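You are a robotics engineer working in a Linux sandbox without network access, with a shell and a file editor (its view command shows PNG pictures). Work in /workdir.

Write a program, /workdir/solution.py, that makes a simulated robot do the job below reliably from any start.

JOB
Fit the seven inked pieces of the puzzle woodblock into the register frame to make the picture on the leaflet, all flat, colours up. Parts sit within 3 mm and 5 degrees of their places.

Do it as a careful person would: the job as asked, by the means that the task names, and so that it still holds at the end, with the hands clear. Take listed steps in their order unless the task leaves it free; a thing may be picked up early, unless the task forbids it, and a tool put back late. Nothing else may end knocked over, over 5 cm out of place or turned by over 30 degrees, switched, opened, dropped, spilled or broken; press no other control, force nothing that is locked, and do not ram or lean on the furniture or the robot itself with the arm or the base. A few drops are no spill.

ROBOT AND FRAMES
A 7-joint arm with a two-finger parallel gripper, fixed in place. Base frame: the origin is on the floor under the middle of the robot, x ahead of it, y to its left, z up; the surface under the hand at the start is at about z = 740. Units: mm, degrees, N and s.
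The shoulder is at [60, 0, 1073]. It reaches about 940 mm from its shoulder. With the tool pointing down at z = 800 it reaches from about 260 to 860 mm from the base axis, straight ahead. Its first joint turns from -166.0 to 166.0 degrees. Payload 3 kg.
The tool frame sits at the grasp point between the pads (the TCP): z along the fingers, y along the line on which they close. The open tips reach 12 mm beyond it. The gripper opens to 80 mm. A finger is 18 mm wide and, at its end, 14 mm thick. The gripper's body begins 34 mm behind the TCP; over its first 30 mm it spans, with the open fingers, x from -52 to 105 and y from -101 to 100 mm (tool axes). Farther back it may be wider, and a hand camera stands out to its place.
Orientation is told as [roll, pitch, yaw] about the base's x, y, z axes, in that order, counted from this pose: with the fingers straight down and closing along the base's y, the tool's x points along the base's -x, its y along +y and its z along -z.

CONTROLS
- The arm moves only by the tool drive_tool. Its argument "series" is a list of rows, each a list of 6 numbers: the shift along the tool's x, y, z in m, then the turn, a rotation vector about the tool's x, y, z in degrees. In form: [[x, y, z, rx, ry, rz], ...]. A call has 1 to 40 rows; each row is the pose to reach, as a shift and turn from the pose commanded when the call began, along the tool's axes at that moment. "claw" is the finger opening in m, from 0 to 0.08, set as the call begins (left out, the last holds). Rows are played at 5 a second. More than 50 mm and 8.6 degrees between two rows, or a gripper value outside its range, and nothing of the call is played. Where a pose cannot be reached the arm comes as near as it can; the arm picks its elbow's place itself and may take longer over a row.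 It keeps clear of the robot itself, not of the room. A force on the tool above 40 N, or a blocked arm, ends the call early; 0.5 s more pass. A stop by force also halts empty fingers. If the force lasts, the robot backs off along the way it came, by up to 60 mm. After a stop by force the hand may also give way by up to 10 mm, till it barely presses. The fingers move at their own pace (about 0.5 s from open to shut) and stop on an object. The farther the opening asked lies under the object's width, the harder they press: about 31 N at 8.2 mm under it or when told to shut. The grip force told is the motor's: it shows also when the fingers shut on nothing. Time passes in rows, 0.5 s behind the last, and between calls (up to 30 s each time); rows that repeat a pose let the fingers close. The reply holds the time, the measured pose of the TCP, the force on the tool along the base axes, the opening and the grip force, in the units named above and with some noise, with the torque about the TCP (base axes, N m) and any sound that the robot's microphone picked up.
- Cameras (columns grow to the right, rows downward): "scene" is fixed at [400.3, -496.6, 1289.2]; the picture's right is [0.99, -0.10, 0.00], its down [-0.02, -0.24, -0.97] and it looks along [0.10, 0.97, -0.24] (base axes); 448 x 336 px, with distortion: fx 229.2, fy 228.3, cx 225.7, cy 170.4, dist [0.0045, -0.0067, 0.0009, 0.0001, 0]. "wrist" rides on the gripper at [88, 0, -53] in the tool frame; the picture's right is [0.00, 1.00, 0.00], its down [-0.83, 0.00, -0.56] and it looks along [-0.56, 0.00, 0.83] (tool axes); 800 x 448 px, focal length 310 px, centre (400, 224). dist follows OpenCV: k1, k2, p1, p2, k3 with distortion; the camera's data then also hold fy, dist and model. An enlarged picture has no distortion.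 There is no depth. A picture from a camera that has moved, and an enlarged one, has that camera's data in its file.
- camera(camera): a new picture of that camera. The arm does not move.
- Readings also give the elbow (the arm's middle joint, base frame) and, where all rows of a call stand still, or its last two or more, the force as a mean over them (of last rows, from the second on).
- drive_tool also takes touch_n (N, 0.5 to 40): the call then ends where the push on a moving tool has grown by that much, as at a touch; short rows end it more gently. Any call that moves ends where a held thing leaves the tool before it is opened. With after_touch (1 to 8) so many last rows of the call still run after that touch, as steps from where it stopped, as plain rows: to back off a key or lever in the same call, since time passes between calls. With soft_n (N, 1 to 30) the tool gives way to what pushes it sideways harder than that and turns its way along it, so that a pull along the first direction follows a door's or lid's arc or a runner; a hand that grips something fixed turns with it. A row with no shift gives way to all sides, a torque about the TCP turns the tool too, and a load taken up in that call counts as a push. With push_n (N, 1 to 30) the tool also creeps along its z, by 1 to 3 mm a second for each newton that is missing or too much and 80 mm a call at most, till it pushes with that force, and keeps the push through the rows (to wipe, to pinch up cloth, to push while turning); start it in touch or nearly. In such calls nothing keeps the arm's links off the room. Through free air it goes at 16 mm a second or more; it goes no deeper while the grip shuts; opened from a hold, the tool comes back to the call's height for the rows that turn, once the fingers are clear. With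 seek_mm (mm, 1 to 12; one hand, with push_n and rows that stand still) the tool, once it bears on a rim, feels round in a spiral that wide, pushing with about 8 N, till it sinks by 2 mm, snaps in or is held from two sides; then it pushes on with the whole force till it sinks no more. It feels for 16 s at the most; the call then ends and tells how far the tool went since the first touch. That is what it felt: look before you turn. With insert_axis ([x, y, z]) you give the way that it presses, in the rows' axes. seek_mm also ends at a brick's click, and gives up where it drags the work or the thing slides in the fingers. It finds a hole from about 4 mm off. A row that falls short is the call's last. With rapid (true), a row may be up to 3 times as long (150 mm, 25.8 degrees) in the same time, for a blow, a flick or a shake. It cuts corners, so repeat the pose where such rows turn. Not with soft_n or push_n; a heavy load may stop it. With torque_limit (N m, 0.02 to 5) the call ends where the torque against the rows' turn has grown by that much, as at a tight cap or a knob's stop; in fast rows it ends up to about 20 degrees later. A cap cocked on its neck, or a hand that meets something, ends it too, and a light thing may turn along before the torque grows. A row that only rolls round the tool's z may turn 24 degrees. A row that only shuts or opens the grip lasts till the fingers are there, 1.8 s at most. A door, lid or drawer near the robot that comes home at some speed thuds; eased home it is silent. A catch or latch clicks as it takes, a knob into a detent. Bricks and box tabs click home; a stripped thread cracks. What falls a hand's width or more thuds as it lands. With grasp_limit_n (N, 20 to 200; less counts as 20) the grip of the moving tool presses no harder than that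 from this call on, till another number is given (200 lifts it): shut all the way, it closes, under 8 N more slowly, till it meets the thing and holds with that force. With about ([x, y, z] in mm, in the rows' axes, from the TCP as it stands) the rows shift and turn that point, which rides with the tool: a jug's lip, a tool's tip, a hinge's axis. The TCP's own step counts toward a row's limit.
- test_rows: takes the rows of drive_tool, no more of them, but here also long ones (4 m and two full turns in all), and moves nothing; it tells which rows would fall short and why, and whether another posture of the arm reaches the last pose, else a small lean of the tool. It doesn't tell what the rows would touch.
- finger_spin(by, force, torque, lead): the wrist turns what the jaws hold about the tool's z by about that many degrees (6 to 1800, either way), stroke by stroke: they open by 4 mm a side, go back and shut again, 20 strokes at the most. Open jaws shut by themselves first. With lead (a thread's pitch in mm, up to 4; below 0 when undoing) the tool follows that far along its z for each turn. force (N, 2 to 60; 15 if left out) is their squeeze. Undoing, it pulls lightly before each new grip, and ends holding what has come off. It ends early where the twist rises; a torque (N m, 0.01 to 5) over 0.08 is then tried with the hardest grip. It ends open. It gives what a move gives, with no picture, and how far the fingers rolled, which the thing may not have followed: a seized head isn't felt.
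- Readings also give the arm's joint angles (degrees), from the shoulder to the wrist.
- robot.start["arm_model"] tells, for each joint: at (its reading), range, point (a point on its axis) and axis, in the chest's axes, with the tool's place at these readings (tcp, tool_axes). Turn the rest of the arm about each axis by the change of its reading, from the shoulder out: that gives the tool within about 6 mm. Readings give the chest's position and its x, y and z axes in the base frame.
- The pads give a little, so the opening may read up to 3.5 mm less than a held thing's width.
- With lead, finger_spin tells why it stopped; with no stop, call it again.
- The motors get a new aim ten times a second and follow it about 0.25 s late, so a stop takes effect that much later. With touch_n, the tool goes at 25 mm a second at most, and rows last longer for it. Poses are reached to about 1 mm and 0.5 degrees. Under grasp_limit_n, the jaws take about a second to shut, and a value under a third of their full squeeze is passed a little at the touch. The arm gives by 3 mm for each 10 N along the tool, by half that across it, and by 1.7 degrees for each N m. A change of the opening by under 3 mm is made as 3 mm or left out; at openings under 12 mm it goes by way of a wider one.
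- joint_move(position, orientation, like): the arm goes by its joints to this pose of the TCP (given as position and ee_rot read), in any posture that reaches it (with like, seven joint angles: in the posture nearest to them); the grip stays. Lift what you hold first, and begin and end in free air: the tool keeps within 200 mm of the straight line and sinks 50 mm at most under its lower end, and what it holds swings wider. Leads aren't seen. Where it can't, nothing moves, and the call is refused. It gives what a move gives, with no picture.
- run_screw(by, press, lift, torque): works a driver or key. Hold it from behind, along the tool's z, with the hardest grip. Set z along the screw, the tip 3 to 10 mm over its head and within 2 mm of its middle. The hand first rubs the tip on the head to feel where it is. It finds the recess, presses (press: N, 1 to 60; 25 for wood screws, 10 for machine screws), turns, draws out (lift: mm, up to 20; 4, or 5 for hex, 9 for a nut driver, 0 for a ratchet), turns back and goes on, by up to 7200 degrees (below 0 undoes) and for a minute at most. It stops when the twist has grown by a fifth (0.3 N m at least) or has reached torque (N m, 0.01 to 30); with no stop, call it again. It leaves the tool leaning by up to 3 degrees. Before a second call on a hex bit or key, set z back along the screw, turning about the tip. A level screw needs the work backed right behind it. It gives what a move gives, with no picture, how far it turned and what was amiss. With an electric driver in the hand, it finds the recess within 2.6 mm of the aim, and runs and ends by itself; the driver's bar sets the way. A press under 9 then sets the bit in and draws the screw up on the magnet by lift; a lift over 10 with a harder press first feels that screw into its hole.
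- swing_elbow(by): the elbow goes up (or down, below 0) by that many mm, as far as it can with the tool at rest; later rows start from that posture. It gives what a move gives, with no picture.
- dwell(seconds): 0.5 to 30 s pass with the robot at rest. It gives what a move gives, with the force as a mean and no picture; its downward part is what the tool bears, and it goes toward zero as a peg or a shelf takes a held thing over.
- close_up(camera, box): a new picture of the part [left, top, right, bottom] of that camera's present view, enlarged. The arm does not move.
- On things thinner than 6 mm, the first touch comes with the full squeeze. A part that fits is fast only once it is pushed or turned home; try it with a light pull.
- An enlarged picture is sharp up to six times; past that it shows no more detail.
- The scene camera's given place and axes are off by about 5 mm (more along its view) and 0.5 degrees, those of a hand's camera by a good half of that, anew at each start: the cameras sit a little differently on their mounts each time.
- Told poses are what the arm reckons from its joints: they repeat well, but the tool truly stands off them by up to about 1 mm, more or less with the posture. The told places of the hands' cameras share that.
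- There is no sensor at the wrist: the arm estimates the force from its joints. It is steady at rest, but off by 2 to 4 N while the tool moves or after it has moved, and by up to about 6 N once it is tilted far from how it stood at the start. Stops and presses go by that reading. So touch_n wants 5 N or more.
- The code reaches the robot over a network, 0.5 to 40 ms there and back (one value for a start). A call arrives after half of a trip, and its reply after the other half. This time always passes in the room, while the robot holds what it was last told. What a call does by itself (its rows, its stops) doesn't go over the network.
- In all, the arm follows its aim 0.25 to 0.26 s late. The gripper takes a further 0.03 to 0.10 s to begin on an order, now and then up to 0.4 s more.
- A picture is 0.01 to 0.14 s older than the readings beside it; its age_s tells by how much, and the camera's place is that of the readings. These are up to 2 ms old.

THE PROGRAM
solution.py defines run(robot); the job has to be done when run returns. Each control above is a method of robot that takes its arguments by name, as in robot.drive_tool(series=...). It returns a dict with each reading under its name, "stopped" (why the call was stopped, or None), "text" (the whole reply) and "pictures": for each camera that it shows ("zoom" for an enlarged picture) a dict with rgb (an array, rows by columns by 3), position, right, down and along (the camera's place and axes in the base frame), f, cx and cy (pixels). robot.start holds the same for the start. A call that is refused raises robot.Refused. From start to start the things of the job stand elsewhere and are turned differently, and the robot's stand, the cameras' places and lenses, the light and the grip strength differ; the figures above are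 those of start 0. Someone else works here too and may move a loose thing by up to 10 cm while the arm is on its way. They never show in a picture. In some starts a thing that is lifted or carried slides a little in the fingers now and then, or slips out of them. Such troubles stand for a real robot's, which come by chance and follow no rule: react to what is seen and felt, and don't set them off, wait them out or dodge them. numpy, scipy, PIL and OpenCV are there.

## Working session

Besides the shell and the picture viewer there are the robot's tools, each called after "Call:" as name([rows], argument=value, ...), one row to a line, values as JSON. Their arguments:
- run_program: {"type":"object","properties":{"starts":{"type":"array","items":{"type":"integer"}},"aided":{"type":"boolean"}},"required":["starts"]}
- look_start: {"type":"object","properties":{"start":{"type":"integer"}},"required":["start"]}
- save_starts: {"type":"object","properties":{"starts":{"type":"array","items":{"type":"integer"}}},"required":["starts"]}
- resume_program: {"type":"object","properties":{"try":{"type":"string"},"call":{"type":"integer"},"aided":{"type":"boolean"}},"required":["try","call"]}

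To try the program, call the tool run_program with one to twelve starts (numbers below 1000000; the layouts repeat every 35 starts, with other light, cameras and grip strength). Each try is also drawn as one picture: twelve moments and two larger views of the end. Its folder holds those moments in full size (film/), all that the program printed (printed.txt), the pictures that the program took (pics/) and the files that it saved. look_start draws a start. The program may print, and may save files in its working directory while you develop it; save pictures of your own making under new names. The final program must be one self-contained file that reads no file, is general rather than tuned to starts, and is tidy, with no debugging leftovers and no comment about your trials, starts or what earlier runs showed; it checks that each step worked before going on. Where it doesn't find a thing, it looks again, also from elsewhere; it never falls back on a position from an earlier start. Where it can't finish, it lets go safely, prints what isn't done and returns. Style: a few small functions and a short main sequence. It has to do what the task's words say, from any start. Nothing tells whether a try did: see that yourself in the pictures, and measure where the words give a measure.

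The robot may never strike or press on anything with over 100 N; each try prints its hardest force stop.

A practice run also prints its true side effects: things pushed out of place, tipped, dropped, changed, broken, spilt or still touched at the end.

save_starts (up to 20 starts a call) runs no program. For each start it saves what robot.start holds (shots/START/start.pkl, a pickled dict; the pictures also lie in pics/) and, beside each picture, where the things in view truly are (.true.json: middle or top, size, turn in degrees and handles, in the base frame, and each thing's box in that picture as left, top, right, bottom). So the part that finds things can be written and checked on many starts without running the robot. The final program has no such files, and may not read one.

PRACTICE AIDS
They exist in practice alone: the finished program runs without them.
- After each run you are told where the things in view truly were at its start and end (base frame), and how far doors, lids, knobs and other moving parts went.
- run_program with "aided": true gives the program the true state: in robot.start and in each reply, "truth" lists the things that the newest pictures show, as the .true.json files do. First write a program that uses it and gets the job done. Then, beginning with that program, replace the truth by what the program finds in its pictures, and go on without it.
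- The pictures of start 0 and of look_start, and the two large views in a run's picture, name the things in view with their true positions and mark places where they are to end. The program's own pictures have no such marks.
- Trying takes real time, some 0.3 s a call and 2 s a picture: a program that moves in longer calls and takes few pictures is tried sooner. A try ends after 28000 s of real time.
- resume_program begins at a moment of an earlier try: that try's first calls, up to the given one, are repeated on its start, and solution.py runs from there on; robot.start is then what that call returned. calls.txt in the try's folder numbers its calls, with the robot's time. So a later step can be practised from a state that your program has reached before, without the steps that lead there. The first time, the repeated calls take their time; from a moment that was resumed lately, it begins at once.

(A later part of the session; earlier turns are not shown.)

```bash
cd /workdir && wc -l main.py && sed -n 1,520p main.py
```

```text
1212 main.py
"""Fit the seven pieces of the puzzle woodblock into the register frame.

Lengths are in mm and angles in degrees. A pose is a 4 x 4 matrix in the base frame.
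The frame's axes: x to the picture's right, y away from the FOOT rail, origin on the rails' top.
A piece's axes are parallel to these when it is in its place; its origin is amid its inked face.
The hand's axes: origin at the TCP, z up the fingers, y along their closing line, camera at -x.
An aim is a pose of the hand as [x, y, z, yaw, pitch, roll].
"""
from itertools import islice, product

import cv2
import numpy as np
from scipy.optimize import least_squares
from scipy.spatial.transform import Rotation

TABLE, FLOOR, RAIL = 740.0, 749.0, 761.0
THICK = 23.1
LYING, SEATED = TABLE + THICK, FLOOR + THICK     # height of the inked face
TIP = 12.0                                       # fingertips below the TCP
SHOULDER = np.array([60.0, 0.0, 1073.0])
HAND_TO_TOOL = np.diag([-1.0, 1.0, -1.0])
CAMERA = np.array([[0, 0.826, 0.563, -88], [1, 0, 0, 0], [0, 0.563, -0.826, 53], [0, 0, 0, 1]])

POCKET, RAILS, PLATE = (83, 61), (104, 82.3), (124, 87.5)    # half sizes
LEAFLET = np.array([(-210, 0), (210, 0), (210, 193), (-210, 193)])     # the footprint of its stand
TICKS = np.array([(-83, -73), (83, -73), (83, 73), (-83, 73)])

# Colours are Lab, in a picture scaled so that the table is mid grey.
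GREY, WOOD, BARE, PAPER = (53, 0, 0), (54, 11, 25), (62, 5, 23), (76, 2, 2)

# In the order of the leaflet's steps: the ink; how far the fingertips go below the inked face;
# grips as x, y, closing direction, width; the outline in the frame.
PUZZLE = {
    "hull": (
        (39, 36, 20), 8, "-27.2,-23,90,23.3 -14.7,-23,90,23.3 -40.1,-23,90,23.3",
        "-61.9,-12.6 -57.5,-24.9 -49.9,-34.5 -4.4,-34.7 3.6,-23.7 7.8,-12.9 6.7,-11.3 -60.9,-11.3"),
    "sea": (
        (31, 15, -35), 8, "34.5,-43.6,90,34.1 7.8,-41,90,39.3 -15.5,-48,90,25.3",
        "-82.6,-59.4 -81.5,-60.6 81.5,-60.6 82.6,-59.4 82.6,-26.2 76,-23.9 69.2,-21.8 62,-21.3 55.4,-22.7 "
        "41.9,-26.9 34.4,-27.6 27.6,-26.1 14.3,-21.9 5.9,-21.3 4,-24.7 -3.9,-35.4 -50.3,-35.3 -59.4,-24.1 "
        "-69.3,-27.1 -75.6,-27.6 -82.6,-26.6"),
    "headland": (
        (40, -18, 13), 5, "42,-11.6,96,28.8 70.4,-9.1,114,36.8",
        "7.2,-20.4 14.3,-20.9 27.9,-25.3 34.6,-26.7 41.7,-26.1 55.3,-21.8 61.9,-20.4 69.4,-20.9 81.3,-24.6 "
        "82.6,-23.6 82.6,15.3 81.2,16.4 64.7,7.4 54.8,4.1 36.3,2.2 28.2,0.6 19,-3.7 9.4,-11.2 6.4,-19.1"),
    "sail": (
        (78, 1, 8), 5, "-19,25,90,71.2 -28.8,-2.4,8,52.2",
        "-53.3,-10.5 -2.7,-10.6 -1.6,-9.3 -11.2,59.8 -12.2,60.6 -19.9,60.6 -32.7,43.9 -39.4,33.8 -44.2,24.8 "
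        "-48,15.8 -50.9,6.7 -54.3,-9.2"),
    "sky": (
        (57, 29, 3), 8, "43.1,49.5,90,22.4 4.9,25,90,71.2 61.6,34.2,90,52.8",
        "-0.7,-9.8 0.4,-10.6 8.9,-10.6 18.2,-3.2 28.7,1.8 28.8,3.3 25.6,6.6 22.8,12.4 21.7,19.2 22.7,25.6 "
        "25.8,31.7 30.5,36.4 36.6,39.4 43.1,40.4 49.6,39.4 55.4,36.5 60.3,31.8 63.4,25.7 64.4,19.2 "
        "63.5,12.8 61.9,9.1 63.5,7.8 82.6,18.3 82.6,59.6 81.6,60.6 -9.4,60.6 -10.4,59.4"),
    "sun": (
        (65, 1, 55), 4, "42.8,21.5,97,35.8 43,19.1,9,40.7 43,19.1,-27,40.7 43,19.1,45,40.7",
        "26.6,6.7 31.4,2.2 36.9,3.2 46.2,3.9 55.1,5.1 59.5,6.6 62.7,12.8 63.6,18.8 62.7,25.1 59.5,31.3 "
        "54.9,35.8 49.2,38.6 43.3,39.6 36.9,38.6 31.2,35.7 26.3,30.9 23.6,25.2 22.5,18.7 23.5,12.9"),
    "cloud": (
        (38, 22, -25), 6, "-61.8,45.3,-30,49.9 -67.6,-1,0,29.9",
        "-82.6,-25.1 -76.3,-26.5 -69.4,-26.1 -60.2,-23.3 -59.5,-22 -63.4,-10.5 -55.4,-10.3 -51.6,7.2 "
        "-48.6,16.4 -45.1,24.7 -38.8,36.4 -22.3,59.4 -23.2,60.6 -81.4,60.6 -82.6,59.1"),
}

LEANS = (0, 15, -15, 25, -25, 35, -35, 42, -42, 46, 50)    # below 0 the camera's side is the lower one
BACK = np.array([[-1, 0, 0, 0], [0, 1, 0, 0], [0, 0, -1, -THICK], [0, 0, 0, 1]])   # a piece's bare face

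# How far a fit may stray: x, y, z, yaw, pitch, roll.
FLAT = np.array([20, 20, 0.3, 20, 0.1, 0.1])
HELD = np.array([10, 2, 5, 8, 10, 0.2])
SET = np.array([1.5, 1.5, 0.2, 1.5, 0.1, 0.1])
FREE = np.array([20, 20, 20, 20, 20, 20])


def log(*things):
    with open("log.txt", "a") as file:
        print(*[np.round(t, 2).tolist() if isinstance(t, (np.ndarray, float)) else t for t in things], file=file)


class Trouble(Exception):
    """The job can't go on."""


# ---------------------------------------------------------------- geometry

def pose_at(x=0.0, y=0.0, z=0.0, yaw=0.0, pitch=0.0, roll=0.0):
    pose = np.eye(4)
    pose[:3, :3] = Rotation.from_euler("ZYX", [yaw, pitch, roll], degrees=True).as_matrix()
    pose[:3, 3] = x, y, z
    return pose


def numbers_of(pose):
    return np.r_[pose[:3, 3], Rotation.from_matrix(pose[:3, :3]).as_euler("ZYX", degrees=True)]


def apply(pose, points):
    """Points of two or three coordinates, carried by a pose."""
    points = np.asarray(points, float)
    return points @ pose[:3, :points.shape[-1]].T + pose[:3, 3]


def wrap(angle):
    return (angle + 180) % 360 - 180


def bearing(point):
    return np.degrees(np.arctan2(point[1] - SHOULDER[1], point[0] - SHOULDER[0]))


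def heading(angle):
    return np.array([np.cos(np.radians(angle)), np.sin(np.radians(angle))])


def aim_of(pose):
    """The aim for a pose of the hand, its yaw counted within the wrist's travel."""
    aim = numbers_of(pose)
    middle = bearing(aim) + 45
    aim[3] = middle + wrap(aim[3] - middle)
    return aim


def raised(aim, by):
    return aim + [0, 0, by, 0, 0, 0]


def tilt(pose):
    return np.degrees(np.arccos(min(pose[2, 2], 1.0)))


def righted(pose):
    """A pose turned by the least angle that makes its xy plane level or upright."""
    yaw, lean, spin = Rotation.from_matrix(pose[:3, :3] @ pose_at(roll=1e-3)[:3, :3]).as_euler("ZXZ", degrees=True)
    return pose_at(*pose[:3, 3], yaw, roll=90 * round(lean / 90)) @ pose_at(yaw=spin)


def rectangle(half_x, half_y):
    return np.array([(-1, -1), (1, -1), (1, 1), (-1, 1)]) * [half_x, half_y]


def grid(centre, half, cell):
    steps = np.arange(-round(half / cell), round(half / cell) + 1) * cell
    return np.stack(np.meshgrid(steps + centre[0], steps + centre[1]), -1).astype(float)


def along_edges(polygon, spacing):
    """Points round an anticlockwise polygon, and the outward normals there."""
    points, normals = [], []
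    for start, edge in zip(polygon, np.roll(polygon, -1, 0) - polygon):
        length = np.linalg.norm(edge)
        count = int(np.ceil(length / spacing))
        points += [start + edge * (i + 0.5) / count for i in range(count)]
        normals += [edge[::-1] * [1, -1] / length] * count
    return np.array(points), np.array(normals)


def distance(points, polygon):
    """How far points lie outside a polygon, seen from above; negative inside."""
    polygon = polygon[:, :2]
    edges = np.roll(polygon, -1, 0) - polygon
    offsets = points[..., None, :2] - polygon
    share = np.clip((offsets * edges).sum(-1) / (edges ** 2).sum(-1), 0, 1)
    nearest = np.linalg.norm(offsets - share[..., None] * edges, axis=-1).min(-1)
    level = (offsets[..., 1] < 0) != (offsets[..., 1] < edges[:, 1])
    left = (edges[:, 0] * offsets[..., 1] - edges[:, 1] * offsets[..., 0]) * edges[:, 1] > 0
    return np.where((level & left).sum(-1) % 2, -nearest, nearest)


def hull(points):
    return cv2.convexHull(np.float32(points[:, :2]))[:, 0].astype(float)


def finger_points(opening, heights=(-TIP,)):
    """Points round both fingers, in the hand's axes."""
    ring = along_edges(rectangle(9, 7.5), 4)[0]
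    return np.array([(x, side * (opening / 2 + 7.5 + y), z) for side in (-1, 1) for x, y in ring for z in heights])


class Face:
    """A face of a piece: its colour, its outline about its middle, and its pose in the piece's axes."""

    def __init__(self, colour, outline, offset):
        self.colour, self.outline, self.offset = colour, outline, offset
        inner = grid((0, 0), 90, 2).reshape(-1, 2)
        self.inner = inner[distance(inner, outline) < -3]
        self.edge, self.normals = along_edges(outline, 1.0)
        self.nearest = np.linalg.norm(self.edge[:, None] - self.inner, axis=-1).argsort(1)


class Piece:
    """The shape of a piece about its own middle, and where it was last seen."""

    def __init__(self, name):
        self.name = name
        ink, self.bite, grips, outline = PUZZLE[name]
        outline, self.grips = (np.array([item.split(",") for item in text.split()], float)
                               for text in (outline, grips))
        inner = grid((0, 0), 85, 2).reshape(-1, 2)
        self.home = inner[distance(inner, outline) < 0].mean(0)
        self.outline = outline - self.home
        self.grips[:, :2] -= self.home
        self.front = Face(ink, self.outline, np.eye(4))
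        self.back = Face(BARE, self.outline[::-1] * [-1, 1], BACK)
        self.edge = self.front.edge
        self.corners = np.array([(x, y, z) for x, y in self.outline for z in (0, -THICK)])
        self.sides = np.array([(x, y, z) for x, y in self.edge[::2] for z in np.linspace(0, -THICK, 4)])
        self.pose = None
        self.seen = False
        self.failed_holds = []

    def failures(self, hold):
        return sum(weight for failed, weight in self.failed_holds if np.allclose(failed, hold, atol=0.1))

    def rim(self):
        return apply(self.pose, self.outline)

    def top(self):
        return apply(self.pose, self.corners)[:, 2].max()

    def footprint(self):
        return self.rim() if abs(self.pose[2, 2]) > 0.995 else hull(apply(self.pose, self.corners))

    def face_toward(self, eye):
        return self.front if apply(np.linalg.inv(self.pose), eye)[2] > -THICK / 2 else self.back

    def grounded(self, pose):
        """The pose with its middle over the origin and its lowest corner on the table."""
        middle, lowest = apply(pose, (0, 0, -THICK / 2)), apply(pose, self.corners)[:, 2].min()
        return pose_at(-middle[0], -middle[1], TABLE - lowest) @ pose

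    def pinches(self):
        """Every fair way to take the piece across its outline, as x, y, closing direction, width; best first."""
        found = [(20, *grip) for grip in self.grips]
        for direction in range(0, 180, 15):
            along, across = self.edge @ heading(direction), self.edge @ heading(direction + 90)
            for middle in np.linspace(across.min() + 5, across.max() - 5, int(np.ptp(across) / 5)):
                wide, narrow = (along[abs(across - middle) < half] for half in (10, 5))
                slant = np.ptp(wide) - np.ptp(narrow)
                if np.ptp(wide) < 72 and slant < 3:
                    x, y, _ = apply(pose_at(yaw=direction), ((wide.max() + wide.min()) / 2, middle))
                    found.append((abs(middle) + 15 * slant, x, y, direction, np.ptp(wide)))
        return [pinch[1:] for pinch in sorted(found)]

    def fits_in_hand(self, hold, width):
        """Whether the open fingers and the palm are clear of the piece."""
        x, y, z = apply(np.linalg.inv(hold), self.sides).T
        at_fingers = (abs(x) < 11) & (z > -TIP - 1) & (abs(abs(y) - opening_for(width) / 2 - 8) < 10)
        return z.max() < 30 and not at_fingers.any()

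    def holds(self, pose):
        """Holds of the piece at a pose with a nearly level closing line, as (hold, width); the upright first."""
        up = pose[2, :3]
        depth = -2 if up[2] > -0.5 else 2 - THICK
        grips = [(pose_at(x, y, depth, direction + flip), width)
                 for x, y, direction, width in self.pinches() for flip in (-90, 90)]
        top = up[:2] * ((self.outline @ up[:2]).max() - 9)
        grips += [(pose_at(*top, -THICK / 2, roll=roll), THICK) for roll in (-90, 90)]
        for lean, (grip, width) in product(LEANS, grips):
            x, y, z = up @ grip[:3, :3]
            hold = grip @ pose_at(pitch=np.degrees(np.arctan2(x, z)) + lean)
            if abs(y) < 0.25 and self.fits_in_hand(hold, width):
                yield hold, width

    def stands(self, pose):
        """Whether the piece stays up on the side that is lowest at a pose."""
        level = np.cross(pose[2, :3], (0, 0, 1))[:2]
        heights = self.edge @ pose[2, :2]
        base = self.edge[heights < heights.min() + 1.5] @ level
        return base.min() < -9 and base.max() > 9

    def turns(self, pose):
        """Ways to give the piece a quarter turn toward ink up, as (hold, width, pose to let go at); best first."""
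        found = []
        for (hold, width), angle in product(self.holds(pose) if pose[2, 2] < 0.3 else (), (90, -90, 75, -75)):
            after = pose @ hold @ pose_at(pitch=angle) @ np.linalg.inv(hold)
            if after[2, 2] > pose[2, 2] + 0.6 and (after[2, 2] > 0.9 or abs(after[2, 2]) < 0.3 and self.stands(after)):
                after = self.grounded(after)
                lean = tilt(after @ hold)
                drop = max(TABLE + 6.5 - apply(after @ hold, HAND_BOTTOM)[:, 2].min(), 0)
                if lean < 53 and drop < 14 and apply(pose @ hold, HAND_BOTTOM)[:, 2].min() > TABLE + 6:
                    cost = drop + (after[2, 3] - TABLE) / 10 + (90 - abs(angle)) / 3 + len(found) / 100
                    found.append((cost, len(found), hold, width, pose_at(z=drop) @ after))
        return [turn[2:] for turn in sorted(found)]


def opening_for(width):
    return min(width + 10, 80)


# ---------------------------------------------------------------- seeing

class View:
    """A picture of the wrist camera, with what the fingers hide blanked out."""

    def __init__(self, picture, hand, opening, mount):
        self.told = np.eye(4)
        self.told[:3] = np.column_stack([picture[k] for k in ("right", "down", "along", "position")])
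        self.told[:3, :3] = Rotation.from_matrix(self.told[:3, :3]).as_matrix()
        self.eye = self.told[:3, 3]
        self.focal = picture["f"]
        self.centre = np.array([picture["cx"], picture["cy"]]) - 0.5
        self.mount = mount
        self.hand = hand
        self.rgb = np.array(picture["rgb"], np.float32)
        for side in (-1, 1):
            for sections in (((-13, 10, 16), (9, 11, 19)), ((9, 11, 19), (36, 13, 30))):
                self.hide(apply(hand, [(x, side * (opening / 2 + y), z) for z, half, thick in sections
                                       for x in (-half, half) for y in (-0.5, thick)]))

    def project(self, points):
        seen = apply(np.linalg.inv(self.told @ self.mount), points)
        return self.centre + self.focal * seen[..., :2] / np.maximum(seen[..., 2:], 1)

    def faces(self, pose):
        """Whether the xy plane of a pose is turned well toward the camera."""
        line = self.eye - pose[:3, 3]
        return line @ pose[:3, 2] > 0.3 * np.linalg.norm(line)

    def hide(self, corners):
        outline = np.int32(np.round(hull(self.project(corners))))
        self.rgb[cv2.fillConvexPoly(np.zeros(self.rgb.shape[:2], np.uint8), outline, 1) > 0] = np.nan

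    def sample(self, pixels):
        pixels = np.clip(pixels, -9, 9999).astype(np.float32)
        return cv2.remap(self.rgb, pixels, None, cv2.INTER_LINEAR, borderValue=(np.nan,) * 3)

    def colours(self, pose, cells):
        """The colours of a grid of points in the xy plane of a pose."""
        return self.sample(self.project(apply(pose, cells)))


def top_views(views, cells, height):
    """The pictures laid out on a level plane, in Lab with the table as mid grey."""
    layers = []
    for view in views:
        rgb = view.colours(pose_at(z=height), cells)
        greys = rgb[np.ptp(rgb, axis=-1) < 0.27 * rgb.max(-1)]
        if len(greys) > 200:
            scaled = np.nan_to_num(rgb) * 0.5 / np.percentile(greys, 45, axis=0)
            lab = cv2.cvtColor(np.clip(scaled, 0, 1).astype(np.float32), cv2.COLOR_RGB2Lab)
            layers.append(np.where(np.isnan(rgb), np.nan, lab))
    return np.array(layers).reshape(-1, *cells.shape[:2], 3)


def likeness(layers, colour):
    """From 0 to 1, how much each cell has this colour in the pictures that show it."""
    hue_span = 7 + 0.25 * np.hypot(*colour[1:])
    alike = 1 / (1 + (((layers - colour) / [15, hue_span, hue_span]) ** 2).sum(-1) ** 2)
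    return np.nansum(alike, 0) / np.maximum(np.isfinite(alike).sum(0), 1)


def match(scores, cells, inside, around, yaws):
    """Where and at what yaw the scores are highest in one polygon against its surroundings.

    around is the margin that counts as surroundings, or a polygon. Gives contrast, x, y, yaw.
    """
    cell = cells[0, 1, 0] - cells[0, 0, 0]
    patch = grid((0, 0), np.linalg.norm(inside, axis=1).max() + 16, cell)
    depth = -distance(patch, inside)
    within = np.clip(0.5 + depth / cell, 0, 1)
    ring = (1 - within) * (depth > -around if np.isscalar(around) else distance(patch, around) < 0)
    kernel = (within / within.sum() - ring / ring.sum()).astype(np.float32)
    found = []
    for yaw in yaws:
        turn = cv2.getRotationMatrix2D((len(patch) // 2,) * 2, -float(yaw), 1)
        contrast = cv2.filter2D(scores.astype(np.float32), -1, cv2.warpAffine(kernel, turn, kernel.shape),
                                borderType=cv2.BORDER_CONSTANT)
        best = np.unravel_index(contrast.argmax(), contrast.shape)
        found.append((contrast[best], *cells[best], yaw))
    return max(found)


def trace_edge(view, face, pose, reach):
    """Look across a face's expected edge for the end of its colour.

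    Gives the pixels where it ends, the directions looked in, and which points were in sight and found.
    """
    pixels = view.project(apply(pose, face.edge))
    tangents = view.project(apply(pose, face.edge + face.normals[:, ::-1] * [-1, 1])) - pixels
    scale = np.linalg.norm(tangents, axis=1)
    across = tangents[:, ::-1] * [-1, 1] / scale[:, None]
    count = int(2 * reach * np.median(scale)) + 6
    steps = np.arange(-count, count + 1) / 2
    lines = view.sample(pixels[:, None] + across[:, None] * steps[:, None])
    inks = view.colours(pose, face.inner[None])[0][face.nearest[:, :int(20 + 25 * reach)]]
    in_sight = np.isfinite(lines[:, count - 6:count + 7]).all((1, 2)) & np.isfinite(inks).any((1, 2))
    change = np.zeros_like(lines)
    change[in_sight] = lines[in_sight] - np.nanmedian(inks[in_sight], 1, keepdims=True)
    unlike = np.linalg.norm(change - 0.5 * change.mean(-1, keepdims=True), axis=-1)
    beyond = np.fmin.accumulate(unlike[:, ::-1], 1)[:, ::-1]
    contrast = np.nan_to_num((beyond[:, 6:] - unlike[:, :-6]) / (beyond[:, 6:] + unlike[:, :-6] + 25))
    rough = steps[contrast.argmax(1) + 3]
    middles = (steps[1:] + steps[:-1]) / 2
    for _ in range(2):
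        rise = np.fmax(np.diff(unlike), 1e-3) ** 2 * (abs(middles - rough[:, None]) < 2)
        rough = (rise * middles).sum(1) / rise.sum(1)
    return pixels + across * rough[:, None], across, in_sight, in_sight & (contrast.max(1) > 0.2)


def fit(views, face, guess, slack, reaches=(5, 2, 0.7, 0.3), axes=np.eye(4)):
    """The pose near a guess at which a face's outline lies on the edge of its colour, and the share that does.

    slack tells how far the face may stray along and about axes that are given in its own.
    """
    def moved(shift):
        return guess @ axes @ pose_at(*shift) @ np.linalg.inv(axes)

    def misses(shift):
        expected = np.array([view.project(apply(moved(shift), face.edge)) for view in views])
        return (((expected - pixels) * across).sum(-1) / noise)[found]

    def costs(shift):
        miss = misses(shift)
        return np.r_[np.sign(miss) * np.sqrt(np.log1p(miss ** 2) * 40 / len(miss)), shift / slack]

    shift = np.zeros(6)
    per_mm = np.array([[view.focal / np.linalg.norm(guess[:3, 3] - view.eye)] for view in views])
    for reach in reaches:
        traces = [trace_edge(view, face, moved(shift), reach) for view in views]
        pixels, across, in_sight, found = map(np.array, zip(*traces))
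        if found.mean() < 0.2:
            return guess, 0.0
        noise = np.maximum(0.4, per_mm * max(0.1, reach / 4))
        shift = least_squares(costs, shift, max_nfev=25).x
    share = (abs(misses(shift)) < np.maximum(2.5, 0.6 * per_mm / noise * found)[found]).sum() / in_sight.sum()
    log("   fit", face.colour, "sight", in_sight.mean(), "share", share, "rms", float(np.median(abs(misses(shift)))), "shift", shift)
    return moved(shift), share


def fit_resting(views, face, guess):
    """Like fit, for a piece at rest: flat on the table or in the pocket, if it may be."""
    views = [view for view in views if view.faces(guess)]
    if not views:
        return guess, 0.0
    pose, share = fit(views, face, guess, FREE)
    x, y, z, yaw = numbers_of(pose)[:4]
    height = min(LYING, SEATED, key=lambda height: abs(z - height))
    doubt = 4 if len(views) == 1 else 2
    if share > 0.5 and tilt(pose) < doubt and abs(z - height) < doubt:
        flat = fit(views, face, pose_at(x, y, height, yaw), FLAT, (2, 0.7, 0.3))
        if flat[1] > share - 0.2:
            return flat
    return pose, share


def search(views, face, cells, height):
    """Rough poses of a face that lies level somewhere on a grid: the likeliest, if any."""
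    scores = likeness(top_views(views, cells, height), face.colour)
    contrast, x, y, yaw = match(scores, cells, face.outline, 7, range(0, 360, 6))
    log("   search", face.colour, height, float(contrast), x, y, yaw)
    return [pose_at(x, y, height, yaw)] if contrast > 0.25 else []


def search_tilted(view, face, cells, allowed):
    """Rough poses of a face that leans or stands upright, from the largest patch of its colour."""
    layers = top_views([view], cells, TABLE)
    scores = np.max([likeness(layers, shaded(face.colour, light)) for light in (1, 0.8, 0.62)], 0) * allowed
    patches = cv2.morphologyEx(np.uint8(scores > 0.5), cv2.MORPH_CLOSE, np.ones((3, 3)))
    count, labels, stats, _ = cv2.connectedComponentsWithStats(cv2.morphologyEx(patches, cv2.MORPH_OPEN, np.ones((3, 3))))
    if count < 2:
        return []
    patch = labels == 1 + stats[1:, cv2.CC_STAT_AREA].argmax()
    ray = np.r_[cells[patch].mean(0), TABLE] - view.eye
    cell, found = cells[0, 1, 0] - cells[0, 0, 0], []
    for lean, spin, yaw in product((30, 60, 90), range(0, 360, 12), range(0, 360, 12)):
        pose = pose_at(yaw=yaw, roll=lean) @ pose_at(yaw=spin)
        height = TABLE + THICK * pose[2, 2] - apply(pose, face.outline)[:, 2].min()
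        pose[:3, 3] = view.eye + ray * (height - view.eye[2]) / ray[2]
        if view.faces(pose):
            rays = apply(pose, face.outline) - view.eye
            shadow = (view.eye + rays * (TABLE - view.eye[2]) / rays[:, 2:])[:, :2]
            covered = cv2.fillPoly(np.zeros(patch.shape, np.uint8), [np.int32((shadow - cells[0, 0]) / cell * 16)], 1, shift=4) > 0
            found.append(((covered & patch).sum() / (covered | patch).sum(), len(found), pose))
    log("   tilted", face.colour, int(patch.sum()), np.array([f[0] for f in sorted(found, reverse=True)[:5]]))
    return [pose for overlap, _, pose in sorted(found, reverse=True)[:5] if overlap > 0.5]


def shaded(colour, light):
    return (np.array(colour) + [16, 0, 0]) * light - [16, 0, 0]


def find_ticks(view, frame, reach):
    """The register ticks on the rails, as (number, pixel) for each that shows."""
    cell, ticks = 0.15, []
    patch = grid((0, 0), 9, cell)[:, 47:-47]
    line = np.exp(-(patch[..., 0] / 0.35) ** 2) * np.clip((7.3 - abs(patch[..., 1])) / 0.6, 0, 1)
    for number, tick in enumerate(TICKS):
        cells = grid(tick, 9 + reach, cell)
        red = view.colours(frame, cells)[..., 0]
        if np.isnan(red).mean() > 0.5:
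            continue
        red = np.nan_to_num(red, nan=np.nanmedian(red))
        darkness = cv2.morphologyEx(red, cv2.MORPH_BLACKHAT, np.ones((1, 15)))
        scores = cv2.matchTemplate(darkness, line.astype(np.float32), cv2.TM_CCOEFF_NORMED)
        row, column = np.unravel_index(scores.argmax(), scores.shape)
        if scores.max() > 0.65:
            middle = cells[row + line.shape[0] // 2, column + line.shape[1] // 2]
            ticks.append((number, view.project(apply(frame, middle))))
    return ticks


def calibrate(sightings, frame):
    """The frame's pose and the camera's error on its mount, from (view, ticks) pairs."""
    def costs(unknown):
        misses = []
        for view, ticks in sightings:
            view.mount = pose_at(*unknown[4:])
            per_mm = view.focal / np.linalg.norm(frame[:3, 3] - view.eye)
            misses += [(view.project(apply(frame @ pose_at(*unknown[:4]), TICKS[number])) - pixel) / per_mm
                       for number, pixel in ticks]
        return np.r_[np.ravel(misses) / 0.2, unknown / [20, 20, 0.4, 10, 3, 3, 3, 0.3, 0.3, 0.3]]

    result = least_squares(costs, np.zeros(10), loss="soft_l1", f_scale=2)
    log("calibrate", result.x, "rms", float(np.std(result.fun[:-10]) * 0.2), float(abs(result.fun[:-10]).max() * 0.2))
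    return frame @ pose_at(*result.x[:4]), pose_at(*result.x[4:])


def lettering(view, frame):
    """How much dark print there is where the word FOOT belongs."""
    red = view.colours(frame, grid((0, -73.5), 20, 0.4)[33:-33])[..., 0]
```

```bash
cd /workdir; ls dev runs | head -150; cat dev/mk.sh dev/ed.py dev/show.sh dev/ev.sh dev/exp_flip.py
```

```text
dev:
assem.pkl
assem.py
ba2.py
ba3.py
ba4.py
ba_frame.py
base.py
ed.py
edges.py
ev.sh
exp_flip.py
exp_nudge.py
exp_release.py
exp_scale.py
far.py
grips.py
he25.pkl
m0.png
m1.png
m2.png
main_v17.py
main_v19.py
meas_frame.py
mk.sh
mont.py
mosaic.py
outl.pkl
outl.py
ov.py
poly.pkl
polyfit.py
reach.py
rescale.py
show.sh
stats.py
survey_prog.py
t1.py
t2.py
t3.py
test_survey.py
tools.py
v.png
v2.png

runs:
002_start1
004_start25
005_start25
006_start25
007_start25
008_start31
009_start0
009_start1
009_start10
009_start13
009_start16
009_start2
009_start24
009_start28
009_start5
009_start6
009_start9
010_start25
011_start0
011_start25
011_start9
012_start0
012_start25
012_start3
013_start3
014_start3
015_start3
016_start0
016_start3
017_start0
017_start2
017_start25
017_start3
018_start1
018_start13
018_start16
018_start2
018_start31
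018_start5
019_start10
019_start11
019_start12
019_start13
019_start16
019_start2
019_start4
019_start5
019_start6
019_start7
019_start8
019_start9
020_start4
020_start6
#!/bin/sh
# builds solution.py from main.py, with an optional experiment appended
cd /workdir
if [ -n "$1" ]; then cat main.py dev/$1.py > solution.py; else cp main.py solution.py; fi
s=open('/workdir/main.py').read()
def sub(old,new):
    global s
    assert s.count(old)==1, (s.count(old),old)
    s=s.replace(old,new)
def between(a,b,new):
    global s
    i=s.index(a); j=s.index(b,i); s=s[:i]+new+s[j:]
def save(): open('/workdir/main.py','w').write(s)
#!/bin/sh
# condensed log of a run
grep -av "^   fit\|^   search\|settled\|tilted\|ELBOW\|elbow now\|  shift\|   lower" /workdir/runs/$1/log.txt | sed 's/stopped in row/row/g; s/; the commanded pose.*//; s/the force on the tool changed by as much as was asked/TOUCH/g; s/chest axes.*//; s/the held thing left the tool/SLIP/; s/NOT ARRIVED/NA/; s/the force on the tool passed its limit at/FORCE/; s/(the readings.*//; s/offset \[[^]]*\]//; s/\(\.[0-9]\)[0-9]*/\1/g; s/-\?0\.0\b/0/g; s/,//g' | cut -c1-${2:-130}
#!/bin/sh
# events of all runs with this number
for d in /workdir/runs/$1_start*; do echo "== $(basename $d) pushes $(grep -ac '^  push ' $d/log.txt) $(grep -a 'END sun' $d/log.txt | cut -d, -f4)"
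grep -a "fetch\|LOST\|NOT ARR\|no way\|unsettled\|moved?\|False\|turn\|press\|topple" $d/log.txt | sed 's/stopped in row/row/g; s/; the commanded pose.*//; s/the force on the tool changed by as much as was asked/TOUCH/g; s/chest axes.*//; s/the held thing left the tool/SLIP/; s/NOT ARRIVED/NA/' | cut -c1-${2:-130}; done


real_run = run


def reverse_turns(self, pose):
    found = []
    for (hold, width), angle in product(self.holds(pose) if pose[2, 2] > -0.3 else (), (90, -90, 75, -75)):
        after = pose @ hold @ pose_at(pitch=angle) @ np.linalg.inv(hold)
        if after[2, 2] < pose[2, 2] - 0.6 and (after[2, 2] < -0.9 or abs(after[2, 2]) < 0.3 and self.stands(after)):
            after = self.grounded(after)
            lean = tilt(after @ hold)
            drop = max(TABLE + 6.5 - apply(after @ hold, HAND_BOTTOM)[:, 2].min(), 0)
            if lean < 53 and drop < 22 and apply(pose @ hold, HAND_BOTTOM)[:, 2].min() > TABLE + 6:
                cost = drop + (after[2, 3] - TABLE) / 10 + (90 - abs(angle)) / 3 + len(found) / 100
                found.append((cost, len(found), hold, width, pose_at(z=drop) @ after))
    return [turn[2:] for turn in sorted(found)]


def run(robot):
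    job = Job(robot)
    job.prepare()
    for piece in job.pieces:
        turns = Piece.turns
        Piece.turns = reverse_turns
        topple, job.topple_plan = job.topple_plan, lambda *a: None
        options, job.grip_options = job.grip_options, lambda *a: []
        for _ in range(5):
            if not job.locate(piece):
                break
            log("EXP located", piece.name, "up", float(piece.pose[2, 2]), numbers_of(piece.pose), job.arm.reply["time_s"])
            if piece.pose[2, 2] < -0.9 or not job.rearrange(piece):
                break
        Piece.turns, job.topple_plan, job.grip_options = turns, topple, options
        log("EXP done", piece.name)
        piece.failed_holds = []
        if piece.pose is not None:
            job.fit_in(piece)
            job.tidy()
    print([piece.name for piece in job.pieces if not job.seated(piece)])
```

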